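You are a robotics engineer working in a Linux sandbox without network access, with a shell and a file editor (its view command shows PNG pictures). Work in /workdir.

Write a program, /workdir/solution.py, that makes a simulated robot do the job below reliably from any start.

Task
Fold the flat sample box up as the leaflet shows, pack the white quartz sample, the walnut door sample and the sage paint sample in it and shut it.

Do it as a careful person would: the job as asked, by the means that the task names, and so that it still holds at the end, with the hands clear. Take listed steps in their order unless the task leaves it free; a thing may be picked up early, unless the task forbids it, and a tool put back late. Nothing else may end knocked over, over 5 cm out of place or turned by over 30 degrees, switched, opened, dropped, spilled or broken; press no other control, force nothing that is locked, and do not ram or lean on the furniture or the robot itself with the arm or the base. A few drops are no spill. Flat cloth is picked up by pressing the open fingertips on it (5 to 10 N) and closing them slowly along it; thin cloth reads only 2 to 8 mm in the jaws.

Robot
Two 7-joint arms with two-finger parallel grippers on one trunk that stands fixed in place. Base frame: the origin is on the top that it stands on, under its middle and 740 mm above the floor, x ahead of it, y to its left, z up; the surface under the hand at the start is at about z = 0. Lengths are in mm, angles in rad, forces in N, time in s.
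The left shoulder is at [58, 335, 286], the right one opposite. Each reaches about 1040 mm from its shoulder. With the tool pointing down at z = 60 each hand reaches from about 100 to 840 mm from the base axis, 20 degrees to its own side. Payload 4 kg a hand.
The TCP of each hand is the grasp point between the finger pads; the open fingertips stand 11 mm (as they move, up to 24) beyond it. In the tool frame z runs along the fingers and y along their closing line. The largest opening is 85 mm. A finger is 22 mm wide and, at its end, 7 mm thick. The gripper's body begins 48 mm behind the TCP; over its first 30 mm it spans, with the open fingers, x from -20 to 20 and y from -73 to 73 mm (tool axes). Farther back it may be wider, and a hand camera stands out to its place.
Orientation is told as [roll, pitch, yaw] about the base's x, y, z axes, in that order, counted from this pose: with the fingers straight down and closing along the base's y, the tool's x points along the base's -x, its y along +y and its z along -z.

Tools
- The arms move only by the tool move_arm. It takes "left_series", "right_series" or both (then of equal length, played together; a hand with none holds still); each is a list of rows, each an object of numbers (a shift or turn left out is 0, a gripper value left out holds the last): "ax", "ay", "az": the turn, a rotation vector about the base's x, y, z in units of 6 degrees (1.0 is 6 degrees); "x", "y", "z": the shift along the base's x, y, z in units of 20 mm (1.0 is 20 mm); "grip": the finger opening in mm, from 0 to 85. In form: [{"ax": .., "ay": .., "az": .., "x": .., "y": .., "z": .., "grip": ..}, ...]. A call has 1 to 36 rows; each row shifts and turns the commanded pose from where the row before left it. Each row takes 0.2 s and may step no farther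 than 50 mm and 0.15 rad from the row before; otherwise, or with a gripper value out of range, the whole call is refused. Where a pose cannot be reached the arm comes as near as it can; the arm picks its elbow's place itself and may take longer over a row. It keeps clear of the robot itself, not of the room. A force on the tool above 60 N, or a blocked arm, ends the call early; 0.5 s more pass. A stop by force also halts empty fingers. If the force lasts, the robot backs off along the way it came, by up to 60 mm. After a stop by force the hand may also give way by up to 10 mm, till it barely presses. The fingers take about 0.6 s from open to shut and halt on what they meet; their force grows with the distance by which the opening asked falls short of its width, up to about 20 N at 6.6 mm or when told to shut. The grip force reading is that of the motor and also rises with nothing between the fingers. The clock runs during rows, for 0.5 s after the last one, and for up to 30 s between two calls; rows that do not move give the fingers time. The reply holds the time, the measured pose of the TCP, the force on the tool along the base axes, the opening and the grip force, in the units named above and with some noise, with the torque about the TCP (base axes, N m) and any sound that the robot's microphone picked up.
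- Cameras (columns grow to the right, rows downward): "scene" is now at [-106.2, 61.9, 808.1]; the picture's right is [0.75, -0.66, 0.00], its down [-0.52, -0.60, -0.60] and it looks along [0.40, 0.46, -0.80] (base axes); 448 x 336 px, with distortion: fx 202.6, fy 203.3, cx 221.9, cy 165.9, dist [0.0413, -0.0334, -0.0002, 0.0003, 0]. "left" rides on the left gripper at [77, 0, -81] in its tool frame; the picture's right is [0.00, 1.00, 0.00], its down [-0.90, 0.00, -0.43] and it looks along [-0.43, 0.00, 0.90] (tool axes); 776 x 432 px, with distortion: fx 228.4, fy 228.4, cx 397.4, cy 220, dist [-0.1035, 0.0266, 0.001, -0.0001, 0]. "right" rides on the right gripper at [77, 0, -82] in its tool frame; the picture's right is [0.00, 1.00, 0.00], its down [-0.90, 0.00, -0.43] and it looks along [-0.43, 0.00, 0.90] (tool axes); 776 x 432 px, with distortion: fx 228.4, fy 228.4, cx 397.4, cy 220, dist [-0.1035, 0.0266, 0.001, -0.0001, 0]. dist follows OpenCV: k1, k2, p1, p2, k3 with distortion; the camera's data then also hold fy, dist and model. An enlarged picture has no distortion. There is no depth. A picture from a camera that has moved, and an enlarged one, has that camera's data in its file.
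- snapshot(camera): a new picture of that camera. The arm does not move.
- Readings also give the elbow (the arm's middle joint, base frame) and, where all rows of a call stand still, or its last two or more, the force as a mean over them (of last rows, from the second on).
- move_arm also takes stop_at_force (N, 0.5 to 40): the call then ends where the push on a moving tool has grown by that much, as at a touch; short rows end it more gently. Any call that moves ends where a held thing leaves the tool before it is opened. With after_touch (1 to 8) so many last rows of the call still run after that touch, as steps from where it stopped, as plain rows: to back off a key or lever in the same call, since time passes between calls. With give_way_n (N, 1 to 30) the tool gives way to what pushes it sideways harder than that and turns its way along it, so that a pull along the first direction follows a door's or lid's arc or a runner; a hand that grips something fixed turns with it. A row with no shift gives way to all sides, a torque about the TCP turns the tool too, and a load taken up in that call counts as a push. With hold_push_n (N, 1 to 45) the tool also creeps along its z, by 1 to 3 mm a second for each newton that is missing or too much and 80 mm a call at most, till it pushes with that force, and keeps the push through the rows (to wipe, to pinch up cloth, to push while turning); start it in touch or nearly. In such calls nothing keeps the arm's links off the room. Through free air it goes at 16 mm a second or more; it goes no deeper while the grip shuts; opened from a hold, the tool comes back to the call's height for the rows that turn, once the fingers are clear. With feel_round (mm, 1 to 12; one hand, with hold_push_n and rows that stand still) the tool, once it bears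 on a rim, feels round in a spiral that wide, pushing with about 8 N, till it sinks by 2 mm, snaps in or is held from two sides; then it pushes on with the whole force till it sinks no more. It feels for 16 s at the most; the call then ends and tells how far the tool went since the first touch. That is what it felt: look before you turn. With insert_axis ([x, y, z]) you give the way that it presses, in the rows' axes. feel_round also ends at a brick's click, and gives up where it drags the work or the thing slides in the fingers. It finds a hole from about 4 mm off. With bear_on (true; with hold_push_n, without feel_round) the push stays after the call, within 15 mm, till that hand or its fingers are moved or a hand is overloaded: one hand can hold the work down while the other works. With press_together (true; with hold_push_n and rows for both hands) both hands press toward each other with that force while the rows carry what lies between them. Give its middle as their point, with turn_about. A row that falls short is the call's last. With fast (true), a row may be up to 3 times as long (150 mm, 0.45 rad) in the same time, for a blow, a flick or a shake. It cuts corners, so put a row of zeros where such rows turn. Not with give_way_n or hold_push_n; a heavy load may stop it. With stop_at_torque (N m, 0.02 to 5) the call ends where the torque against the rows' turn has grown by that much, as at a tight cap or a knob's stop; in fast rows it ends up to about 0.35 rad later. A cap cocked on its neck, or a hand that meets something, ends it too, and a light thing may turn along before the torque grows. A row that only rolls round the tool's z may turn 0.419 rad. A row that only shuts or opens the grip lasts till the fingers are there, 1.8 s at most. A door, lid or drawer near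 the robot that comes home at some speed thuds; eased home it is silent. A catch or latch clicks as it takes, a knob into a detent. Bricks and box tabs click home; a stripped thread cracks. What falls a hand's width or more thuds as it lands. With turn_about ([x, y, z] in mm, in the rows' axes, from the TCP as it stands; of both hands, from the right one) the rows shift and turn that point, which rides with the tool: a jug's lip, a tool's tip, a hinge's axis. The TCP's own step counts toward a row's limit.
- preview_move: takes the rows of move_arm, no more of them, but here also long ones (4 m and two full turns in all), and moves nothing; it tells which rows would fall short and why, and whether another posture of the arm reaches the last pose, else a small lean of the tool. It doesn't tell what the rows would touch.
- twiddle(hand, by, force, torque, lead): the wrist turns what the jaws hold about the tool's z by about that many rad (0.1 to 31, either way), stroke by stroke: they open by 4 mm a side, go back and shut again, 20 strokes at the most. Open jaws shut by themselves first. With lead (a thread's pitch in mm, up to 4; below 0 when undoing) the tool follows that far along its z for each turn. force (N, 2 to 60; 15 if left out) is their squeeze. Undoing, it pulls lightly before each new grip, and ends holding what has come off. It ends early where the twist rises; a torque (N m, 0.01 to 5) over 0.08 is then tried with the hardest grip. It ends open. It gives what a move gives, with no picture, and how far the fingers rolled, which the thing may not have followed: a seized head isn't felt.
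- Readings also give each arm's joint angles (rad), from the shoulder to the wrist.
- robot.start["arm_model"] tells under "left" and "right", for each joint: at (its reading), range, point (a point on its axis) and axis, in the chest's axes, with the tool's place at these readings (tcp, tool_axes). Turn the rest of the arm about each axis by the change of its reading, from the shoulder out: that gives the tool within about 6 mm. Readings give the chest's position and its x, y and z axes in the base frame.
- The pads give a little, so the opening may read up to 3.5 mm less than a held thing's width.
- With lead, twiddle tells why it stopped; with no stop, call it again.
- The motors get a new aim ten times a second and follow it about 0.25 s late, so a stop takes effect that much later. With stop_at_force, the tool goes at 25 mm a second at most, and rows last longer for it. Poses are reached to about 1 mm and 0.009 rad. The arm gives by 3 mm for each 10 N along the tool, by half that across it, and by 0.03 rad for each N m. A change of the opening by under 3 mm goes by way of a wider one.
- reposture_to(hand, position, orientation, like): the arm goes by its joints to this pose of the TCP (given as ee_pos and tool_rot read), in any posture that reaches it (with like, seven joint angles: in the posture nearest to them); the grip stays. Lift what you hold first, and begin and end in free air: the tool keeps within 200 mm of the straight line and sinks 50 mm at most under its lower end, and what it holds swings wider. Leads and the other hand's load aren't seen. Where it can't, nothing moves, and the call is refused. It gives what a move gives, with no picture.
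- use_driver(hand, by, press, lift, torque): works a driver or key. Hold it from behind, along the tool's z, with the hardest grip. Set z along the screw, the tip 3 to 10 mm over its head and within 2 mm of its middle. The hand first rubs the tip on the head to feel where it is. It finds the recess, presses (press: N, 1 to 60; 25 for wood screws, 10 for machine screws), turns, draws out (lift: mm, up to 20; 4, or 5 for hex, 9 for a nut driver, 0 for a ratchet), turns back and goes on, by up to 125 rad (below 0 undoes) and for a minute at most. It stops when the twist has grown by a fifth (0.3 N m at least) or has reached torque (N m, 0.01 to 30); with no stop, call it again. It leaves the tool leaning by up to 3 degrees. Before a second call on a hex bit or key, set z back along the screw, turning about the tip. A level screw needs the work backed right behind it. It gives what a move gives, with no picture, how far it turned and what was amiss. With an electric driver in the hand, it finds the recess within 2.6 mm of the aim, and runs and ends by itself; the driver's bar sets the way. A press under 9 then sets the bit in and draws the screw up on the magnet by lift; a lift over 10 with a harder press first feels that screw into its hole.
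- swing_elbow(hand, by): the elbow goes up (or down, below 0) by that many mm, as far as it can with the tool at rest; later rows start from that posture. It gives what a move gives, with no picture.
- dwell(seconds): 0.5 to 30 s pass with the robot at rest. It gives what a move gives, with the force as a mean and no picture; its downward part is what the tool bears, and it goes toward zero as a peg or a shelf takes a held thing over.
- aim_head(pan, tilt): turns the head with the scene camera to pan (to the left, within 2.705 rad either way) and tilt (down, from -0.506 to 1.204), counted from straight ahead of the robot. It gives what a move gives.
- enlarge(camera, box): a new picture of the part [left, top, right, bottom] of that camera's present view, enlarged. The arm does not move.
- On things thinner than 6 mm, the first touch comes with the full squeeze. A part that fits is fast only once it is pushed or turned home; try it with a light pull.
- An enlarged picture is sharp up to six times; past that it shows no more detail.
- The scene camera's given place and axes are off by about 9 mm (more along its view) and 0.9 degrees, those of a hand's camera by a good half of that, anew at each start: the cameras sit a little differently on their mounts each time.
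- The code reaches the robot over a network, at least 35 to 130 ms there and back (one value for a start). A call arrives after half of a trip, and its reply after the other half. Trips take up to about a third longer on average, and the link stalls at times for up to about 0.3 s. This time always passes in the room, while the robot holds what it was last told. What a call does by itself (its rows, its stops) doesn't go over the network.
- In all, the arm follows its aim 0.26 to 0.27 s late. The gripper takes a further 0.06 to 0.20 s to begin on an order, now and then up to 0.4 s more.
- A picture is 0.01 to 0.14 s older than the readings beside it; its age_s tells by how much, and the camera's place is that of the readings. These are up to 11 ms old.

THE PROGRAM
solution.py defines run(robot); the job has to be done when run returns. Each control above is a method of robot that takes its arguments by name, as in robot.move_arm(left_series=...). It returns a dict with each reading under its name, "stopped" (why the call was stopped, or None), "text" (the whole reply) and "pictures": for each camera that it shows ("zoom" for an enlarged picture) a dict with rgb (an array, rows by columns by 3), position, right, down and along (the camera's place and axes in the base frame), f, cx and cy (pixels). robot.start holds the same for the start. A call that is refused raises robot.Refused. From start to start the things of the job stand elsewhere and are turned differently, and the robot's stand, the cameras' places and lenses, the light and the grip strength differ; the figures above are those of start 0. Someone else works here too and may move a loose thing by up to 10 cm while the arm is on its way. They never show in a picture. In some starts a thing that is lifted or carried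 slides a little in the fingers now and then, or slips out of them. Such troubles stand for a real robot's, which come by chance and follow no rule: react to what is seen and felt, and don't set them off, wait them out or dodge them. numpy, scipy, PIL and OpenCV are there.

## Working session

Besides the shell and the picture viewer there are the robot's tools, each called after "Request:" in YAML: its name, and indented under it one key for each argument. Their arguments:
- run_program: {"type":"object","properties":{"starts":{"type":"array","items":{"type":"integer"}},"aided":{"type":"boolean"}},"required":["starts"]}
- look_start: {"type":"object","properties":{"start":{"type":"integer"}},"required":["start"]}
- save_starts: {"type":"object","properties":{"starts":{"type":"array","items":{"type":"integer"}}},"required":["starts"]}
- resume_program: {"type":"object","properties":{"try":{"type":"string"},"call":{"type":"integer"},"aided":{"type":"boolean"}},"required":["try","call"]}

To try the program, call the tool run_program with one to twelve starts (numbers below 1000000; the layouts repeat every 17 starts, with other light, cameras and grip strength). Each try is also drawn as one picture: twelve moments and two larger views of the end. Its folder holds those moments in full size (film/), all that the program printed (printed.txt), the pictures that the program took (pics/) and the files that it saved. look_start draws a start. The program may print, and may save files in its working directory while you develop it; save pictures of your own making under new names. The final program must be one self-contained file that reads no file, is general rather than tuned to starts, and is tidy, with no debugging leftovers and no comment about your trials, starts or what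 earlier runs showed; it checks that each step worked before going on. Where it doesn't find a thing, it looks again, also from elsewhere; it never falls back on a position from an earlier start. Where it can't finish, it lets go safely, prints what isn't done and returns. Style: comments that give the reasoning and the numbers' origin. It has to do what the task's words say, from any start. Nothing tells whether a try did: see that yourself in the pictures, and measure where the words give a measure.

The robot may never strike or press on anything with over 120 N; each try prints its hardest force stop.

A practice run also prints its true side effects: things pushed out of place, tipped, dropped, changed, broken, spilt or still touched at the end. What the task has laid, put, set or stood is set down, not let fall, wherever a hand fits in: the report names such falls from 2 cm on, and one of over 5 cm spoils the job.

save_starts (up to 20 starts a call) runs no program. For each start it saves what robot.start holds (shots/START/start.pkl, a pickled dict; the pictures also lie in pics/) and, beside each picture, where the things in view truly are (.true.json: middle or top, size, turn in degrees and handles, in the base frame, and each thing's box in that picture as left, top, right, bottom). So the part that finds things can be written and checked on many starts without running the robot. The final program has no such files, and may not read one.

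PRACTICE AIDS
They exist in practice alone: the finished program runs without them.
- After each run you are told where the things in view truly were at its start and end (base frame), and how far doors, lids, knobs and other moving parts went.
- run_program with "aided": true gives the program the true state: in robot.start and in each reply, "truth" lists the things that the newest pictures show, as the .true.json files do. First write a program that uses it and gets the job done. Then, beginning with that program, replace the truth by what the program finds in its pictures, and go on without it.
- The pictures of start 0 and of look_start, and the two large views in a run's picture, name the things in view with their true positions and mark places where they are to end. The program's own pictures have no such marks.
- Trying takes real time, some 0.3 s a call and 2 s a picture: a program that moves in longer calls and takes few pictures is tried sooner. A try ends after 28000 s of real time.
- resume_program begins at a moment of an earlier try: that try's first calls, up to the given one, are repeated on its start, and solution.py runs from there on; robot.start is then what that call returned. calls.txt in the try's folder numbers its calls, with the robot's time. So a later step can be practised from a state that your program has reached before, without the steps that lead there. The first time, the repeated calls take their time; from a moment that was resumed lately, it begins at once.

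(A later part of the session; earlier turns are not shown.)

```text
truly, at the start (base frame, mm): flat sample box middle [195.0, 233.0, 2.0], turned 133.0 degrees; white quartz sample middle [433.0, 568.0, 10.0], turned -107.0 degrees; flat sample box inside top [194.0, 232.0, 3.0], turned 133.0 degrees; walnut door sample middle [545.0, 510.0, 10.0], turned -173.0 degrees; sage paint sample middle [477.0, 319.0, 10.0], turned 21.0 degrees; sample box leaflet middle [344.0, -49.0, 133.0], turned -137.0 degrees; flat sample box left side middle [275.0, 148.0, 2.0], turned to 0.0 degrees (shut 90.0, open 0.0); flat sample box left back ear middle [187.0, 65.0, 2.0], turned to 0.0 degrees (shut 90.0, open 0.0); flat sample box left front ear middle [364.0, 232.0, 2.0], turned to -0.0 degrees (shut 90.0, open 0.0); flat sample box inner wall middle [325.0, 357.0, 2.0], turned to 0.0 degrees (shut 90.0, open 0.0); flat sample box wall top middle [305.0, 337.0, 2.0], turned to -0.0 degrees (shut 90.0, open 0.0); flat sample box right front ear middle [204.0, 403.0, 2.0], turned to -0.0 degrees (shut 90.0, open 0.0); flat sample box left lid wing middle [92.0, -11.0, 2.0], turned to 0.0 degrees (shut 90.0, open 0.0); flat sample box front wall middle [284.0, 317.0, 2.0], turned to -0.0 degrees (shut 90.0, open 0.0); flat sample box back wall middle [106.0, 149.0, 2.0], turned to -0.0 degrees (shut 90.0, open 0.0)
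truly, at the end (base frame, mm): flat sample box inside top [326.0, 266.0, 3.0], turned -63.0 degrees; flat sample box lid middle [330.0, 269.0, 53.0], turned to 92.2 degrees (shut 90.0, open 0.0); flat sample box right lid wing middle [366.0, 190.0, 33.0], turned to 92.2 degrees (shut 90.0, open 0.0); flat sample box right side middle [366.0, 184.0, 27.0], turned to 89.8 degrees (shut 90.0, open 0.0); flat sample box back wall middle [411.0, 310.0, 27.0], turned to 87.5 degrees (shut 90.0, open 0.0); flat sample box wall top middle [241.0, 223.0, 53.0], turned to 90.3 degrees (shut 90.0, open 0.0); flat sample box lid flap middle [248.0, 227.0, 32.0], turned to 87.4 degrees (shut 90.0, open 0.0); flat sample box left lid wing middle [288.0, 344.0, 33.0], turned to 92.5 degrees (shut 90.0, open 0.0); flat sample box inner wall middle [244.0, 225.0, 27.0], turned to 88.9 degrees (shut 90.0, open 0.0); flat sample box left side middle [283.0, 347.0, 27.0], turned to 89.8 degrees (shut 90.0, open 0.0); flat sample box front wall middle [238.0, 222.0, 27.0], turned to 89.4 degrees (shut 90.0, open 0.0); sample box leaflet middle [344.0, -49.0, 133.0], turned -137.0 degrees
truly, parts that move: flat sample box left side turns from 90 (shut) to 0 (open) degrees: 0 at the start, 0 to 160.4 on the way, 89.8 at the end; flat sample box left back ear turns from 90 (shut) to 0 (open) degrees: 0 at the start, -76.6 to 151 on the way, 89.4 at the end; flat sample box left front ear turns from 90 (shut) to 0 (open) degrees: -0 at the start, -76.6 to 146.9 on the way, 89.6 at the end; flat sample box inner wall turns from 90 (shut) to 0 (open) degrees: 0 at the start, 0 to 109.1 on the way, 88.9 at the end; flat sample box wall top turns from 90 (shut) to 0 (open) degrees: -0 at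 the start, -0 to 97 on the way, 90.3 at the end; flat sample box right front ear turns from 90 (shut) to 0 (open) degrees: -0 at the start, -77.4 to 157 on the way, 89.6 at the end; flat sample box left lid wing turns from 90 (shut) to 0 (open) degrees: 0 at the start, 0 to 172 on the way, 92.5 at the end; flat sample box front wall turns from 90 (shut) to 0 (open) degrees: -0 at the start, -0 to 89.9 on the way, 89.4 at the end
The box is folded, packed and shut.

start 211: the program ran to its end; ended at 1140 s after 607 calls; force stops 0; side effects: none; picture: runs/071_start211/film.png
truly, at the start (base frame, mm): flat sample box middle [268.0, 349.0, 2.0], turned 128.0 degrees; white quartz sample middle [459.0, 538.0, 10.0], turned 54.0 degrees; flat sample box inside top [266.0, 348.0, 3.0], turned 128.0 degrees; walnut door sample middle [350.0, 639.0, 10.0], turned -130.0 degrees; sage paint sample middle [638.0, 297.0, 10.0], turned -149.0 degrees; sample box leaflet middle [358.0, -58.0, 133.0], turned -142.0 degrees; flat sample box inner wall middle [409.0, 460.0, 2.0], turned to 0.0 degrees (shut 90.0, open 0.0); flat sample box wall top middle [387.0, 442.0, 2.0], turned to -0.0 degrees (shut 90.0, open 0.0); flat sample box right front ear middle [292.0, 517.0, 2.0], turned to -0.0 degrees (shut 90.0, open 0.0); flat sample box front wall middle [364.0, 425.0, 2.0], turned to -0.0 degrees (shut 90.0, open 0.0); flat sample box left back ear middle [244.0, 182.0, 2.0], turned to 0.0 degrees (shut 90.0, open 0.0); flat sample box left front ear middle [436.0, 332.0, 2.0], turned to -0.0 degrees (shut 90.0, open 0.0); flat sample box left side middle [340.0, 257.0, 2.0], turned to 0.0 degrees (shut 90.0, open 0.0); flat sample box left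 lid wing middle [142.0, 115.0, 2.0], turned to 0.0 degrees (shut 90.0, open 0.0); flat sample box right side middle [196.0, 442.0, 2.0], turned to 0.0 degrees (shut 90.0, open 0.0); flat sample box back wall middle [171.0, 274.0, 2.0], turned to -0.0 degrees (shut 90.0, open 0.0)
truly, at the end (base frame, mm): flat sample box lid middle [467.0, 334.0, 53.0], turned to 91.9 degrees (shut 90.0, open 0.0); flat sample box left lid wing middle [500.0, 254.0, 33.0], turned to 92.9 degrees (shut 90.0, open 0.0); flat sample box back wall middle [382.0, 302.0, 27.0], turned to 87.5 degrees (shut 90.0, open 0.0); flat sample box left side middle [505.0, 250.0, 27.0], turned to 90.0 degrees (shut 90.0, open 0.0); flat sample box wall top middle [561.0, 368.0, 52.0], turned to 91.5 degrees (shut 90.0, open 0.0); flat sample box right lid wing middle [440.0, 416.0, 33.0], turned to 92.0 degrees (shut 90.0, open 0.0); flat sample box lid flap middle [553.0, 365.0, 33.0], turned to 87.6 degrees (shut 90.0, open 0.0); flat sample box right side middle [442.0, 422.0, 27.0], turned to 89.8 degrees (shut 90.0, open 0.0); flat sample box inner wall middle [557.0, 367.0, 27.0], turned to 87.7 degrees (shut 90.0, open 0.0); flat sample box front wall middle [564.0, 369.0, 27.0], turned to 89.4 degrees (shut 90.0, open 0.0); sample box leaflet middle [358.0, -58.0, 133.0], turned -142.0 degrees
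truly, parts that move: flat sample box inner wall turns from 90 (shut) to 0 (open) degrees: 0 at the start, 0 to 108.7 on the way, 87.7 at the end; flat sample box wall top turns from 90 (shut) to 0 (open) degrees: -0 at the start, -0 to 97.9 on the way, 91.5 at the end; flat sample box right front ear turns from 90 (shut) to 0 (open) degrees: -0 at the start, -77.8 to 155.3 on the way, 89.6 at the end; flat sample box front wall turns from 90 (shut) to 0 (open) degrees: -0 at the start, -0 to 90.5 on the way, 89.4 at the end; flat sample box left back ear turns from 90 (shut) to 0 (open) degrees: 0 at the start, -77.1 to 153 on the way, 89.5 at the end; flat sample box left front ear turns from 90 (shut) to 0 (open) degrees: -0 at the start, -77.2 to 152.1 on the way, 89.6 at the end; flat sample box left side turns from 90 (shut) to 0 (open) degrees: 0 at the start, 0 to 160.6 on the way, 90 at the end; flat sample box left lid wing turns from 90 (shut) to 0 (open) degrees: 0 at the start, 0 to 172 on the way, 92.9 at the end
The box is folded, packed and shut.

start 212: the program ran to its end; ended at 1209 s after 634 calls; force stops 1, the hardest at 60 N; side effects: none; picture: runs/071_start212/film.png
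truly, at the start (base frame, mm): flat sample box middle [301.0, 419.0, 2.0], turned 145.0 degrees; white quartz sample middle [505.0, 603.0, 10.0], turned 46.0 degrees; flat sample box inside top [300.0, 417.0, 3.0], turned 145.0 degrees; walnut door sample middle [703.0, 453.0, 10.0], turned 128.0 degrees; sage paint sample middle [547.0, 380.0, 10.0], turned 72.0 degrees; sample box leaflet middle [408.0, 44.0, 133.0], turned -141.0 degrees; flat sample box inner wall middle [403.0, 566.0, 2.0], turned to 0.0 degrees (shut 90.0, open 0.0); flat sample box wall top middle [387.0, 543.0, 2.0], turned to -0.0 degrees (shut 90.0, open 0.0); flat sample box front wall middle [371.0, 519.0, 2.0], turned to -0.0 degrees (shut 90.0, open 0.0); flat sample box left front ear middle [467.0, 453.0, 2.0], turned to -0.0 degrees (shut 90.0, open 0.0); flat sample box right front ear middle [274.0, 586.0, 2.0], turned to -0.0 degrees (shut 90.0, open 0.0); flat sample box left lid wing middle [252.0, 158.0, 2.0], turned to 0.0 degrees (shut 90.0, open 0.0); flat sample box left side middle [398.0, 352.0, 2.0], turned to 0.0 degrees (shut 90.0, open 0.0); flat sample box right side middle [205.0, 485.0, 2.0], turned to 0.0 degrees (shut 90.0, open 0.0); flat sample box left back ear middle [328.0, 252.0, 2.0], turned to 0.0 degrees (shut 90.0, open 0.0); flat sample box lid middle [165.0, 222.0, 2.0], turned to 0.0 degrees (shut 90.0, open 0.0)
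truly, at the end (base frame, mm): flat sample box lid middle [543.0, 370.0, 54.0], turned to 91.2 degrees (shut 90.0, open 0.0); flat sample box left lid wing middle [565.0, 287.0, 34.0], turned to 92.8 degrees (shut 90.0, open 0.0); flat sample box left side middle [569.0, 282.0, 27.0], turned to 89.8 degrees (shut 90.0, open 0.0); flat sample box back wall middle [455.0, 351.0, 27.0], turned to 87.5 degrees (shut 90.0, open 0.0); flat sample box wall top middle [641.0, 392.0, 53.0], turned to 90.8 degrees (shut 90.0, open 0.0); flat sample box lid flap middle [633.0, 390.0, 35.0], turned to 88.2 degrees (shut 90.0, open 0.0); flat sample box right lid wing middle [529.0, 455.0, 34.0], turned to 92.8 degrees (shut 90.0, open 0.0); flat sample box inner wall middle [638.0, 391.0, 27.0], turned to 88.4 degrees (shut 90.0, open 0.0); flat sample box right side middle [531.0, 461.0, 27.0], turned to 89.7 degrees (shut 90.0, open 0.0); flat sample box front wall middle [645.0, 392.0, 27.0], turned to 89.4 degrees (shut 90.0, open 0.0); sample box leaflet middle [408.0, 44.0, 133.0], turned -141.0 degrees
truly, parts that move: flat sample box inner wall turns from 90 (shut) to 0 (open) degrees: 0 at the start, 0 to 109.8 on the way, 88.4 at the end; flat sample box wall top turns from 90 (shut) to 0 (open) degrees: -0 at the start, -0 to 97.8 on the way, 90.8 at the end; flat sample box front wall turns from 90 (shut) to 0 (open) degrees: -0 at the start, -0 to 90.3 on the way, 89.4 at the end; flat sample box left front ear turns from 90 (shut) to 0 (open) degrees: -0 at the start, -76.1 to 153.1 on the way, 89.6 at the end; flat sample box right front ear turns from 90 (shut) to 0 (open) degrees: -0 at the start, -77.9 to 153 on the way, 89.6 at the end; flat sample box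 left lid wing turns from 90 (shut) to 0 (open) degrees: 0 at the start, 0 to 172 on the way, 92.8 at the end; flat sample box left side turns from 90 (shut) to 0 (open) degrees: 0 at the start, 0 to 160.4 on the way, 89.8 at the end; flat sample box right side turns from 90 (shut) to 0 (open) degrees: 0 at the start, 0 to 160.8 on the way, 89.7 at the end
roll in the front wall: the left hand was stopped: stopped in row 2 (right hand): the force on the tool passed its limit at 60 N (the readings are from after the stop); the commanded pose is now the measured one.
The box is folded, packed and shut.

start 213: the program ran to its end; ended at 1186 s after 605 calls; force stops 0; side effects: none; picture: runs/071_start213/film.png
truly, at the start (base frame, mm): flat sample box middle [312.0, 362.0, 2.0], turned 108.0 degrees; white quartz sample middle [632.0, 616.0, 10.0], turned -45.0 degrees; flat sample box inside top [310.0, 361.0, 3.0], turned 108.0 degrees; walnut door sample middle [423.0, 663.0, 10.0], turned 16.0 degrees; sage paint sample middle [600.0, 354.0, 10.0], turned -135.0 degrees; sample box leaflet middle [364.0, 30.0, 133.0], turned -142.0 degrees; flat sample box right front ear middle [392.0, 511.0, 2.0], turned to -0.0 degrees (shut 90.0, open 0.0); flat sample box front wall middle [428.0, 399.0, 2.0], turned to -0.0 degrees (shut 90.0, open 0.0); flat sample box wall top middle [456.0, 408.0, 2.0], turned to -0.0 degrees (shut 90.0, open 0.0); flat sample box inner wall middle [483.0, 417.0, 2.0], turned to 0.0 degrees (shut 90.0, open 0.0); flat sample box right side middle [276.0, 473.0, 2.0], turned to 0.0 degrees (shut 90.0, open 0.0); flat sample box left front ear middle [465.0, 288.0, 2.0], turned to -0.0 degrees (shut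 90.0, open 0.0); flat sample box left side middle [348.0, 250.0, 2.0], turned to 0.0 degrees (shut 90.0, open 0.0); flat sample box left back ear middle [233.0, 213.0, 2.0], turned to 0.0 degrees (shut 90.0, open 0.0); flat sample box right back ear middle [160.0, 435.0, 2.0], turned to 0.0 degrees (shut 90.0, open 0.0); flat sample box back wall middle [196.0, 324.0, 2.0], turned to -0.0 degrees (shut 90.0, open 0.0)
truly, at the end (base frame, mm): flat sample box inside top [315.0, 262.0, 3.0], turned -52.0 degrees; flat sample box lid middle [319.0, 265.0, 50.0], turned to 93.7 degrees (shut 90.0, open 0.0); flat sample box right lid wing middle [370.0, 195.0, 30.0], turned to 92.0 degrees (shut 90.0, open 0.0); flat sample box right side middle [370.0, 189.0, 27.0], turned to 89.5 degrees (shut 90.0, open 0.0); flat sample box back wall middle [390.0, 321.0, 27.0], turned to 87.8 degrees (shut 90.0, open 0.0); flat sample box wall top middle [240.0, 203.0, 53.0], turned to 89.7 degrees (shut 90.0, open 0.0); flat sample box lid flap middle [246.0, 208.0, 27.0], turned to 86.1 degrees (shut 90.0, open 0.0); flat sample box inner wall middle [243.0, 205.0, 27.0], turned to 89.5 degrees (shut 90.0, open 0.0); flat sample box left lid wing middle [263.0, 331.0, 30.0], turned to 92.2 degrees (shut 90.0, open 0.0); flat sample box front wall middle [237.0, 201.0, 27.0], turned to 89.4 degrees (shut 90.0, open 0.0); flat sample box left side middle [257.0, 333.0, 27.0], turned to 89.8 degrees (shut 90.0, open 0.0); sample box leaflet middle [364.0, 30.0, 133.0], turned -142.0 degrees
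truly, parts that move: flat sample box right front ear turns from 90 (shut) to 0 (open) degrees: -0 at the start, -77 to 156.8 on the way, 89.6 at the end; flat sample box front wall turns from 90 (shut) to 0 (open) degrees: -0 at the start, -0 to 90.5 on the way, 89.4 at the end; flat sample box wall top turns from 90 (shut) to 0 (open) degrees: -0 at the start, -0 to 98 on the way, 89.7 at the end; flat sample box inner wall turns from 90 (shut) to 0 (open) degrees: 0 at the start, 0 to 109.6 on the way, 89.5 at the end; flat sample box right side turns from 90 (shut) to 0 (open) degrees: 0 at the start, 0 to 160.5 on the way, 89.5 at the end; flat sample box left front ear turns from 90 (shut) to 0 (open) degrees: -0 at the start, -76.4 to 148.8 on the way, 89.6 at the end; flat sample box left side turns from 90 (shut) to 0 (open) degrees: 0 at the start, 0 to 160.4 on the way, 89.8 at the end; flat sample box left back ear turns from 90 (shut) to 0 (open) degrees: 0 at the start, -74.8 to 159 on the way, 91.2 at the end
The box is folded, packed and shut.

start 214: the program ran to its end; ended at 1256 s after 642 calls; force stops 0; side effects: none; picture: runs/071_start214/film.png
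truly, at the start (base frame, mm): flat sample box middle [274.0, 349.0, 2.0], turned 140.0 degrees; white quartz sample middle [526.0, 492.0, 10.0], turned -91.0 degrees; flat sample box inside top [273.0, 348.0, 3.0], turned 140.0 degrees; walnut door sample middle [542.0, 698.0, 10.0], turned 23.0 degrees; sage paint sample middle [618.0, 324.0, 10.0], turned 104.0 degrees; sample box leaflet middle [449.0, 86.0, 133.0], turned -138.0 degrees; flat sample box inner wall middle [391.0, 486.0, 2.0], turned to 0.0 degrees (shut 90.0, open 0.0); flat sample box wall top middle [372.0, 464.0, 2.0], turned to -0.0 degrees (shut 90.0, open 0.0); flat sample box front wall middle [354.0, 442.0, 2.0], turned to -0.0 degrees (shut 90.0, open 0.0); flat sample box left front ear middle [443.0, 367.0, 2.0], turned to -0.0 degrees (shut 90.0, open 0.0); flat sample box right front ear middle [264.0, 518.0, 2.0], turned to -0.0 degrees (shut 90.0, open 0.0); flat sample box left back ear middle [285.0, 181.0, 2.0], turned to 0.0 degrees (shut 90.0, open 0.0); flat sample box left lid wing middle [199.0, 95.0, 2.0], turned to 0.0 degrees (shut 90.0, open 0.0); flat sample box left side middle [364.0, 273.0, 2.0], turned to 0.0 degrees (shut 90.0, open 0.0); flat sample box back wall middle [195.0, 256.0, 2.0], turned to -0.0 degrees (shut 90.0, open 0.0); flat sample box lid middle [119.0, 167.0, 2.0], turned to 0.0 degrees (shut 90.0, open 0.0)
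truly, at the end (base frame, mm): flat sample box lid middle [482.0, 400.0, 55.0], turned to 91.1 degrees (shut 90.0, open 0.0); flat sample box left lid wing middle [514.0, 320.0, 35.0], turned to 92.8 degrees (shut 90.0, open 0.0); flat sample box back wall middle [396.0, 370.0, 27.0], turned to 87.4 degrees (shut 90.0, open 0.0); flat sample box left side middle [519.0, 316.0, 27.0], turned to 89.8 degrees (shut 90.0, open 0.0); flat sample box wall top middle [577.0, 434.0, 53.0], turned to 88.5 degrees (shut 90.0, open 0.0); flat sample box right lid wing middle [457.0, 483.0, 35.0], turned to 92.4 degrees (shut 90.0, open 0.0); flat sample box lid flap middle [569.0, 431.0, 36.0], turned to 88.4 degrees (shut 90.0, open 0.0); flat sample box right side middle [458.0, 489.0, 27.0], turned to 90.3 degrees (shut 90.0, open 0.0); flat sample box inner wall middle [573.0, 432.0, 28.0], turned to 90.7 degrees (shut 90.0, open 0.0); flat sample box front wall middle [580.0, 435.0, 27.0], turned to 89.4 degrees (shut 90.0, open 0.0); sample box leaflet middle [449.0, 86.0, 133.0], turned -138.0 degrees
truly, parts that move: flat sample box inner wall turns from 90 (shut) to 0 (open) degrees: 0 at the start, 0 to 109 on the way, 90.7 at the end; flat sample box wall top turns from 90 (shut) to 0 (open) degrees: -0 at the start, -0 to 98.1 on the way, 88.5 at the end; flat sample box front wall turns from 90 (shut) to 0 (open) degrees: -0 at the start, -0 to 90.5 on the way, 89.4 at the end; flat sample box left front ear turns from 90 (shut) to 0 (open) degrees: -0 at the start, -76.9 to 150.8 on the way, 89.6 at the end; flat sample box right front ear turns from 90 (shut) to 0 (open) degrees: -0 at the start, -78.2 to 154.4 on the way, 89.6 at the end; flat sample box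 left back ear turns from 90 (shut) to 0 (open) degrees: 0 at the start, -76.8 to 153.3 on the way, 89.4 at the end; flat sample box left lid wing turns from 90 (shut) to 0 (open) degrees: 0 at the start, 0 to 172 on the way, 92.8 at the end; flat sample box left side turns from 90 (shut) to 0 (open) degrees: 0 at the start, 0 to 160.6 on the way, 89.8 at the end
fold in the right back ear: the arms cannot get at it.
crease the right lid wing: the box slides away under the holding hand.
The box is folded, packed and shut.

start 215: the program ran to its end; ended at 1189 s after 635 calls; force stops 0; side effects: none; picture: runs/071_start215/film.png
truly, at the start (base frame, mm): flat sample box middle [286.0, 342.0, 2.0], turned 140.0 degrees; white quartz sample middle [339.0, 626.0, 10.0], turned 53.0 degrees; flat sample box inside top [285.0, 341.0, 3.0], turned 140.0 degrees; walnut door sample middle [482.0, 609.0, 10.0], turned 148.0 degrees; sage paint sample middle [538.0, 470.0, 10.0], turned 136.0 degrees; sample box leaflet middle [423.0, 71.0, 133.0], turned -131.0 degrees; flat sample box inner wall middle [402.0, 479.0, 2.0], turned to 0.0 degrees (shut 90.0, open 0.0); flat sample box wall top middle [384.0, 457.0, 2.0], turned to -0.0 degrees (shut 90.0, open 0.0); flat sample box front wall middle [365.0, 435.0, 2.0], turned to -0.0 degrees (shut 90.0, open 0.0); flat sample box right front ear middle [276.0, 511.0, 2.0], turned to -0.0 degrees (shut 90.0, open 0.0); flat sample box left front ear middle [455.0, 360.0, 2.0], turned to -0.0 degrees (shut 90.0, open 0.0); flat sample box left back ear middle [297.0, 174.0, 2.0], turned to 0.0 degrees (shut 90.0, open 0.0); flat sample box left lid wing middle [211.0, 88.0, 2.0], turned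 to 0.0 degrees (shut 90.0, open 0.0); flat sample box left side middle [376.0, 266.0, 2.0], turned to 0.0 degrees (shut 90.0, open 0.0); flat sample box right side middle [197.0, 418.0, 2.0], turned to 0.0 degrees (shut 90.0, open 0.0); flat sample box back wall middle [207.0, 249.0, 2.0], turned to -0.0 degrees (shut 90.0, open 0.0)
truly, at the end (base frame, mm): flat sample box inside top [362.0, 393.0, 3.0], turned -19.0 degrees; flat sample box lid middle [364.0, 398.0, 53.0], turned to 92.3 degrees (shut 90.0, open 0.0); flat sample box right lid wing middle [445.0, 367.0, 33.0], turned to 91.0 degrees (shut 90.0, open 0.0); flat sample box back wall middle [393.0, 484.0, 27.0], turned to 87.5 degrees (shut 90.0, open 0.0); flat sample box right side middle [448.0, 362.0, 27.0], turned to 89.6 degrees (shut 90.0, open 0.0); flat sample box wall top middle [332.0, 303.0, 53.0], turned to 87.8 degrees (shut 90.0, open 0.0); flat sample box left lid wing middle [281.0, 423.0, 33.0], turned to 92.1 degrees (shut 90.0, open 0.0); flat sample box lid flap middle [334.0, 311.0, 32.0], turned to 87.4 degrees (shut 90.0, open 0.0); flat sample box left side middle [275.0, 421.0, 27.0], turned to 89.8 degrees (shut 90.0, open 0.0); flat sample box inner wall middle [333.0, 307.0, 28.0], turned to 91.3 degrees (shut 90.0, open 0.0); flat sample box front wall middle [330.0, 300.0, 27.0], turned to 89.4 degrees (shut 90.0, open 0.0); sample box leaflet middle [423.0, 71.0, 133.0], turned -131.0 degrees
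truly, parts that move: flat sample box inner wall turns from 90 (shut) to 0 (open) degrees: 0 at the start, 0 to 108.9 on the way, 91.3 at the end; flat sample box wall top turns from 90 (shut) to 0 (open) degrees: -0 at the start, -0 to 98.2 on the way, 87.8 at the end; flat sample box front wall turns from 90 (shut) to 0 (open) degrees: -0 at the start, -0 to 90.5 on the way, 89.4 at the end; flat sample box right front ear turns from 90 (shut) to 0 (open) degrees: -0 at the start, -77.8 to 156.3 on the way, 89.6 at the end; flat sample box left front ear turns from 90 (shut) to 0 (open) degrees: -0 at the start, -76.6 to 148.3 on the way, 89.6 at the end; flat sample box left back ear turns from 90 (shut) to 0 (open) degrees: 0 at the start, -76.5 to 153 on the way, 89.4 at the end; flat sample box left lid wing turns from 90 (shut) to 0 (open) degrees: 0 at the start, 0 to 172 on the way, 92.1 at the end; flat sample box left side turns from 90 (shut) to 0 (open) degrees: 0 at the start, 0 to 160.5 on the way, 89.8 at the end
pack the white quartz sample: the white quartz sample has been moved.
The box is folded, packed and shut.
```

```bash
cd /workdir && ls runs/071_start208 runs/071_start208/film && ls runs/071_start208/pics | wc -l && grep -n -i "limit" runs/071_start208/calls.txt runs/071_start212/calls.txt | cut -c1-300; head -5 runs/071_start208/calls.txt | cut -c1-300
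```

```text
runs/071_start208:
calls.txt
film
film.png
pics
printed.txt
solution.py

runs/071_start208/film:
00_0s.png
01_31s.png
02_80s.png
03_116s.png
04_186s.png
05_266s.png
06_422s.png
07_583s.png
08_730s.png
09_855s.png
10_1060s.png
11_1190s.png
168
1 2.4 s aim_head
2 2.5 s snapshot
3 4.8 s aim_head
4 5.0 s snapshot
5 6.8 s aim_head
```

View /workdir/runs/071_start208/film.png

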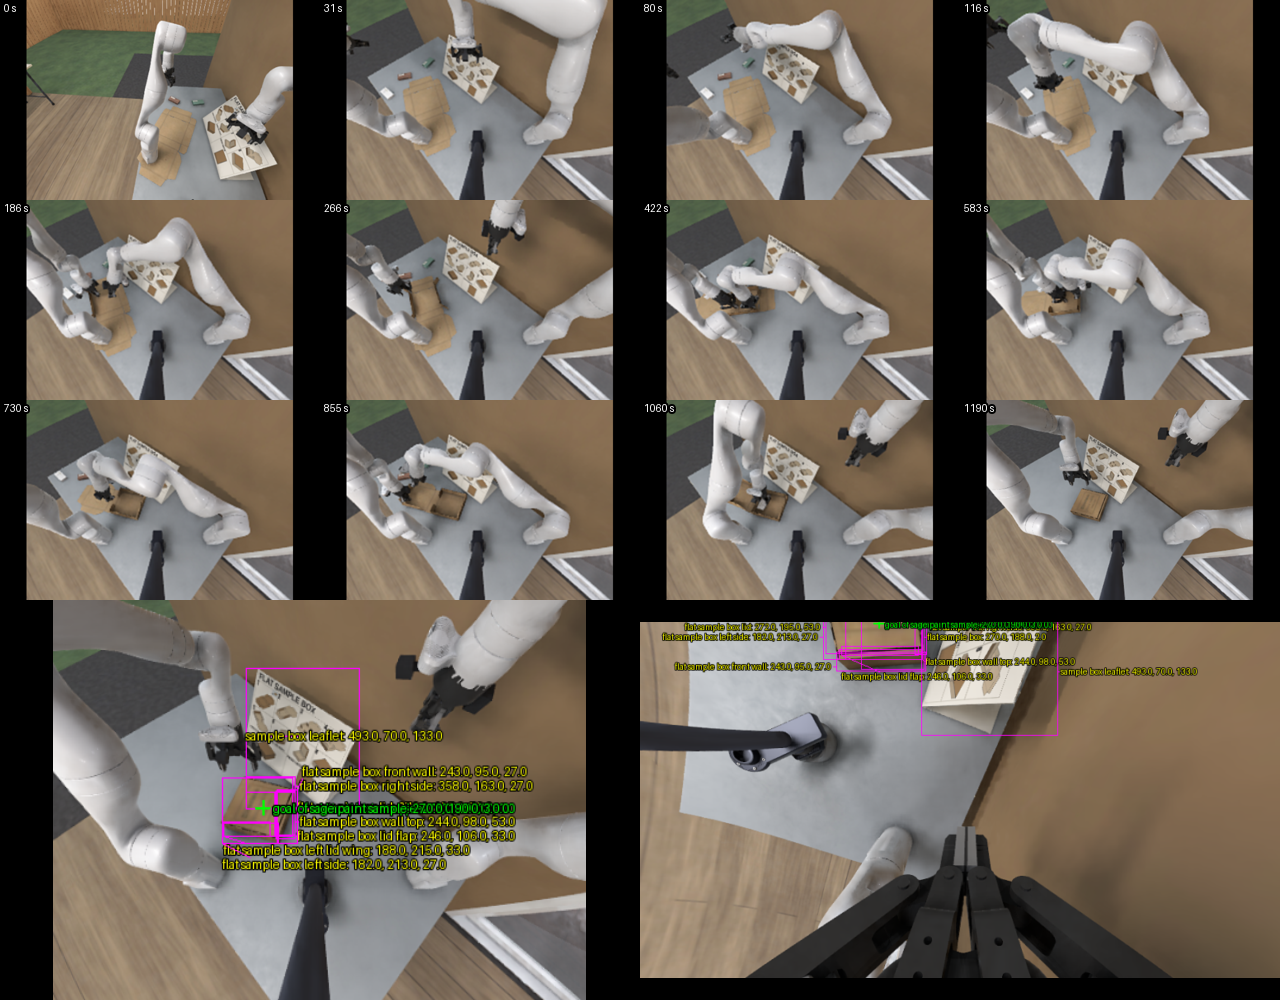

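```bash
cd /workdir && ls runs/071_start208/pics | tail -14; tail -42 runs/071_start208/calls.txt | cut -c1-120; cat dev/mont.py | head -30
```

```text
614_left.json
614_left.png
621_left.json
621_left.png
623_left.json
623_left.png
631_left.json
631_left.png
636_left.json
636_left.png
640_left.json
640_left.png
660_left.json
660_left.png
561 1104.2 s move_arm
562 1106.2 s reposture_to
563 1108.3 s move_arm
564 1109.9 s reposture_to
565 1110.0 s snapshot
566 1111.5 s move_arm
567 1111.6 s snapshot
568 1112.6 s move_arm
569 1114.5 s move_arm
570 1116.3 s move_arm
571 1124.2 s move_arm
572 1127.4 s move_arm
573 1128.3 s move_arm
574 1128.4 s snapshot
575 1129.6 s move_arm
576 1133.3 s move_arm
577 1134.8 s move_arm
578 1136.3 s move_arm
579 1136.4 s snapshot
580 1139.2 s move_arm
581 1141.3 s move_arm
582 1143.3 s reposture_to
583 1143.5 s snapshot
584 1145.2 s move_arm
585 1147.0 s move_arm
586 1148.9 s move_arm
587 1151.1 s move_arm
588 1153.0 s move_arm
589 1154.8 s move_arm
590 1156.7 s move_arm
591 1158.2 s move_arm
592 1159.6 s move_arm
593 1161.0 s move_arm
594 1163.1 s move_arm
595 1165.0 s move_arm
596 1166.7 s move_arm
597 1169.0 s move_arm
598 1175.2 s move_arm
599 1176.9 s move_arm
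600 1178.2 s move_arm
601 1189.7 s reposture_to
602 1189.8 s snapshot
import sys, glob
from PIL import Image, ImageDraw
# usage: mont.py run pattern cols scale [first last]
run = sys.argv[1]
if run == 'last': run = sorted(glob.glob('/workdir/runs/*/'))[-1]
else: run = glob.glob(f'/workdir/runs/{run}_*/')[0]
pats = sys.argv[2].split(',')
fs = sorted(set(f for p in pats for f in glob.glob(run+f'pics/*{p}*.png') if '/000_' not in f))
cols = int(sys.argv[3]); sc = float(sys.argv[4])
if len(sys.argv) > 5: fs = fs[int(sys.argv[5]):int(sys.argv[6])]
ims = [Image.open(f).convert('RGB') for f in fs]
ims = [i.resize((int(i.width*sc), int(i.height*sc)), Image.LANCZOS) for i in ims]
w = max(i.width for i in ims); h = max(i.height for i in ims)
W = Image.new('RGB', (w*cols, h*((len(ims)+cols-1)//cols)))
for n, (i, f) in enumerate(zip(ims, fs)):
    ImageDraw.Draw(i).text((3,3), f.split('/')[-1][:-4], fill=(255,255,0))
    W.paste(i, (w*(n%cols), h*(n//cols)))
W.save('/workdir/tmp/m.png'); print(len(fs), W.size)
```

```bash
cd /workdir && sed -n 1,214p dev/src/50_motion.py
```

```text
# --------------------------------------------------------------------------- moving

def tool_pose(reply, hand):
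    return (np.array(reply[hand + "_ee_pos"], float),
            Rotation.from_euler("xyz", reply[hand + "_tool_rot"]).as_matrix() @ TOOL_DOWN)


class Hands:
    """Sends paths of TCP poses to the robot and keeps its newest readings."""

    def __init__(self, robot):
        self.robot, self.reply = robot, robot.start
        self.arms = {hand: Arm(robot.start, hand) for hand in HANDS}
        self.aim = {hand: self.pose(hand) for hand in HANDS}  # rows count from the last aim
        self.passed = 0  # how many of its poses the last stopped move had passed
        self.grip = {hand: min(self.width(hand), 85.0) for hand in HANDS}
        self.clicks = 0  # how many have been heard

    def call(self, control, **arguments):
        try:
            reply = getattr(self.robot, control)(**arguments)
        except self.robot.Refused as refusal:
            raise NoRoute(f"the robot refused: {refusal}")
        self.clicks += "".join(re.findall(r"heard:.*", reply["text"])).count("click")
        return reply

    def pose(self, hand):
        return tool_pose(self.reply, hand)

    def joints(self, hand):
        return np.array(self.reply[hand + "_joint angles"], float)

    def force(self, hand):
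        return np.array(self.reply[hand + "_ft_force"], float)

    def give(self, hand):
        return self.arms[hand].give(self.joints(hand))[1]

    def width(self, hand):
        return float(self.reply[hand + "_grip_width"])

    def move(self, hand, P, R=None, opening=None, step=45.0, angle=0.14, **options):
        """Goes through the poses in rows of at most `step` mm; tells why it stopped, if it did."""
        P = np.reshape(P, (-1, 3))
        R = np.broadcast_to(self.aim[hand][1] if R is None else R, (len(P), 3, 3))
        opening = np.broadcast_to(self.grip[hand] if opening is None else opening, len(P))
        keys = (np.vstack([self.aim[hand][0], P]), np.concatenate([self.aim[hand][1][None], R]))
        numbers = densify(*keys, np.arange(len(P) + 1), step, angle)[2]
        P, R, opening = densify(*keys, np.r_[self.grip[hand], opening], step, angle)
        done = 0
        while done < len(P):
            rows, (at, facing) = [], self.aim[hand]
            for k in range(done, min(done + 36, len(P))):
                values = np.r_[(P[k] - at) / 20, np.degrees(rotvec(R[k] @ facing.T)) / 6]
                rows.append(dict(zip(("x", "y", "z", "ax", "ay", "az"), values.tolist())))
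                # The jaws take a step of under 3 mm by way of a wider opening, so gather those.
                change = abs(opening[k] - self.grip[hand])
                if change >= 3.5 or (change > 1.5 and k == len(P) - 1):
                    rows[-1]["grip"] = self.grip[hand] = float(np.clip(opening[k], 0, 85))
                at, facing = P[k], R[k]
            done += len(rows)
            self.reply = self.call("move_arm", **{hand + "_series": rows}, **options)
            self.aim[hand] = at, facing
            why = self.reply["stopped"] or ("out of reach" in self.reply["text"] and "out of reach")
            # A stop or a kept push shifts the robot's aim; in free air it is where the hand is.
            astray = (np.linalg.norm(self.force(hand)) < 3
                      and np.linalg.norm(self.pose(hand)[0] - at) > 3)
            if why or astray or "hold_push_n" in options:
                self.aim[hand] = self.pose(hand)
            if why:
                row = re.search(r"in row (\d+)", why)
                at_row = done - len(rows) + (int(row.group(1)) - 1 if row else 0)
                self.passed = int(np.ceil(numbers[min(at_row, len(P) - 1)] - 1e-6)) - 1
                self.grip[hand] = float(opening[min(at_row, len(P) - 1)])
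                return why
        return None

    def must_move(self, hand, P, R=None, opening=None, **options):
        why = self.move(hand, P, R, opening, **options)
        if why:
            raise (NoRoute if why == "out of reach" else Trouble)(f"the {hand} hand was stopped: {why}")

    def glide(self, hand, P, R, opening, **options):
        """A move in which card may come and go between the fingers.

        The robot stops when it does, as if it had dropped something; the path then goes on.
        """
        for _ in range(8):
            why = self.move(hand, P, R, opening, **options)
            if not why or "left the tool" not in why:
                break
            P, R, opening = P[self.passed:], R[self.passed:], opening[self.passed:]
        return why

    def work(self, hand, P, R, opening, **options):
        why = self.glide(hand, P, R, opening, **options)
        if why:
            raise Trouble(f"the {hand} hand was stopped: {why}")

    def shift(self, hand, by, **options):
        return self.move(hand, self.aim[hand][0] + by, **options)

    def wait(self, hand, rows=2, **options):
        """Rows that stand still: the arm catches up, and the force is read as a mean."""
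        return self.move(hand, np.tile(self.aim[hand][0], (rows, 1)), **options)

    def settle(self, hand, position):
        """Makes up for the arm's give: shifts the aim till the TCP itself is in this position."""
        for _ in range(3):
            short = position - self.pose(hand)[0]
            if np.linalg.norm(short) > 1:
                self.work(hand, np.tile(self.aim[hand][0] + np.clip(short, -6, 6), (3, 1)),
                          np.tile(self.aim[hand][1], (3, 1, 1)), [self.grip[hand]] * 3)

    def bear_down(self, hand, force, rows, sideways=np.zeros(3), **options):
        """Presses down with up to this force, and sideways with that; tells the force it took.

        The arm gives aslant, and pressing straight down would drag the box along. So the tool
        creeps the way that the arm gives.
        """
        joints, give = self.arms[hand].give(self.joints(hand))
        axis = unit(give @ -UP)
        force = min(force, MOST_GIVE / np.linalg.norm(joints @ UP))
        for push in force * np.array([1, 0.85, 0.7]):
            to = self.aim[hand][0] + give @ (sideways + self.force(hand) * [1, 1, 0])
            if not self.move(hand, [to] * rows, hold_push_n=float((sideways - push * UP) @ axis),
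                             insert_axis=axis.tolist(), **options):
                break
        return self.force(hand)[2]

    def set_grip(self, hand, opening):
        self.grip[hand] = float(opening)
        self.reply = self.call("move_arm", **{hand + "_series": [{"grip": float(opening)}]})

    def reposture(self, hand, q):
        _, _, P, R = self.arms[hand].forward(q)
        angles = Rotation.from_matrix(R @ TOOL_DOWN).as_euler("xyz")
        self.reply = self.call("reposture_to", hand=hand, position=P.tolist(),
                               orientation=angles.tolist(), like=q.tolist())
        self.aim[hand] = self.pose(hand)
        if self.reply["stopped"]:
            raise Trouble(f"the {hand} arm was stopped: {self.reply['stopped']}")

    def travel(self, hand, goal, around, rng, opening=None, load=0.0):
        """Takes an arm through free air to the posture `goal`; False if there is no route.

        What it holds reaches no farther than `load` from the TCP. Where the robot refuses a route
        or falls short on it, a wider one is sought, and driven by the joints.
        """
        for berth in (0, 25, 50):
            body = Solids((c, A, h, r + berth) for c, A, h, r in ROBOT_BODY.items[2:] if berth)
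            try:
                return self.take_route(hand, goal, around + body, rng, opening, load, not berth)
            except NoRoute:
                continue
        return False

    def take_route(self, hand, goal, around, rng, opening, load, by_rows):
        arm = self.arms[hand]
        widths = {self.grip[hand], self.grip[hand] if opening is None else opening}

        def room_of(q):
            _, _, at, facing = arm.forward(q)
            rooms = [posture_room(arm, q, width, around) for width in widths]
            rooms.append(200 * (-facing[..., 2, 2] - 0.2))  # the hand keeps hanging
            if load:
                rooms.append(np.minimum(around.distance(at), at[..., 2]) - load)
            return np.min(rooms, axis=0)

        start = self.joints(hand)
        route = find_route(arm, start, goal, room_of, rng)
        if route is None:
            return False
        line = np.vstack([joint_line(a, b, 0.06)[1:] for a, b in zip(route, route[1:])])
        _, _, P, R = arm.forward(line)
        # Rows are three times as quick as reposture_to, but the elbow then goes its own way.
        drifted, kept = arm.follow(start, P, R)
        rest = joint_line(drifted[-1], goal)
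        least = min(MARGIN + 4, room_of(np.array([start, goal])).min() - 3)
        if (by_rows and kept.all() and np.abs(goal - drifted[-1]).max() < 0.8
                and room_of(np.vstack([drifted, rest])).min() > least):
            # Near things, the elbow is checked every few rows and put back if it has strayed.
            links = arm.spheres(drifted, 0)[:, len(HAND_RADII):]
            keys = row_indices(P, R)
            rows = 8 if (around.distance(links) - LINK_RADII).min() < 50 else len(keys)
            for part in np.array_split(keys, -(-len(keys) // rows)):
                self.must_move(hand, P[part], R[part], opening, step=49.0, angle=0.148)
                if part[-1] < keys[-1] and np.abs(self.joints(hand) - drifted[part[-1]]).max() > 0.1:
                    self.reposture(hand, drifted[part[-1]])
            if np.abs(self.joints(hand) - goal).max() > 0.05:
                self.reposture(hand, goal)
        else:
            if opening is not None and abs(opening - self.grip[hand]) > 1:
                self.set_grip(hand, opening)
            for a, b in zip(route, route[1:]):
                # In short pieces, so that it has no cause to pick a path of its own.
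                _, _, P, _ = arm.forward(joint_line(a, b))
                pieces = int(np.linalg.norm(np.diff(P, axis=0), axis=1).sum() / 250) + 1
                for q in np.linspace(a, b, pieces + 1)[1:]:
                    self.reposture(hand, q)
        return True


def row_indices(P, R):
    """Thins a finely cut path out to the poses that one row each can reach."""
    keys, last = [0], 0
    for k in range(1, len(P) - 1):
        turned = np.linalg.norm(rotvec(R[k + 1] @ R[last].T))
        if np.linalg.norm(P[k + 1] - P[last]) > 48 or turned > 0.145:
            keys.append(k)
            last = k
    return keys + [len(P) - 1]
```

```bash
cd /workdir && cat > dev/lastviews.py <<'EOF'
import sys, glob, json, re
import numpy as np
from PIL import Image, ImageDraw
run = sys.argv[1]; back = int(sys.argv[2]) if len(sys.argv) > 2 else 3
ims = []
for d in sorted(glob.glob(f'/workdir/runs/{run}_start*/')):
    fs = sorted(glob.glob(d + 'pics/*.png'))
    im = Image.open(fs[-back]).convert('RGB'); im = im.resize((int(im.width * .62), int(im.height * .62)), Image.LANCZOS)
    ImageDraw.Draw(im).text((3, 3), d.split('_')[-1] + fs[-back].split('/')[-1], fill=(255, 255, 0)); ims.append(im)
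w = max(i.width for i in ims); h = max(i.height for i in ims)
W = Image.new('RGB', (w * 3, h * ((len(ims) + 2) // 3)))
for n, i in enumerate(ims): W.paste(i, (w * (n % 3), h * (n // 3)))
W.save('/workdir/tmp/m.png')
EOF
dev/py dev/lastviews.py 071 3; grep -n "def hold_down" -B2 -A45 dev/src/65_crew.py
```

```text
363-        self.hold_down()
364-
365:    def hold_down(self, sideways=np.zeros(3)):
366-        force = self.hands.bear_down(self.holder, HOLD_FORCE, 8, sideways, bear_on=True)
367-        self.note("bear", self.holder)
368-        if force < 14:
369-            raise Trouble("the holding hand does not bear on the box")
370-
371-    # ---- sliding the box
372-
373-    def ease(self, step, place=None, margin=MARGIN):
374-        place = self.seen.place if place is None else place
375-        score = step.score(self.arms, place, self.seen.room, margin)
376-        return -np.inf if score is None else score
377-
378-    def drag_blank(self, steps, shunned):
379-        """Draws the blank, which has no wall yet to hold it by, to a near place where one of these
380-        steps can be done with ease; tells which. Failing that, it tells the easiest."""
381-        seen = self.seen
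382-        points = box_points(seen.angles, 36.0)
383-
384-        def scores(place, margin):
385-            if any(misplacement(place, other) < 25 for other in shunned):
386-                return [-np.inf] * len(steps)
387-            return [self.ease(step, place, margin) for step in steps]
388-
389-        def open_way(line):
390-            gaps = np.minimum(seen.room.box_gap(points, line),
391-                              seen.room.on_table(on_places(Slides.FLOOR, line)).min(-1))
392-            return gaps.min() > min(gaps[0] - 1.5, 4)
393-
394-        for _ in range(8):
395-            here = scores(seen.place, MARGIN)
396-            if max(here) > FAIR_SCORE:
397-                break
398-            places = lattice(seen.place, (200, 200, 0), (20, 20, 1))
399-            lines = [np.linspace(seen.place, place, 15) for place in places
400-                     if max(scores(place, 2 * MARGIN)) > FAIR_SCORE + 5]
401-            lines = [line for line in lines if open_way(line)]
402-            if not lines:
403-                break
404-            line = min(lines, key=lambda line: misplacement(line[0], line[-1]))
405-            self.trace("drag", line[0], line[-1])
406-            self.clear(on_places(points, line), line[-1])
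407-            self.drag(line[-1] - line[0])
408-        return int(np.argmax(here))
409-
410-    def drag(self, by):
```

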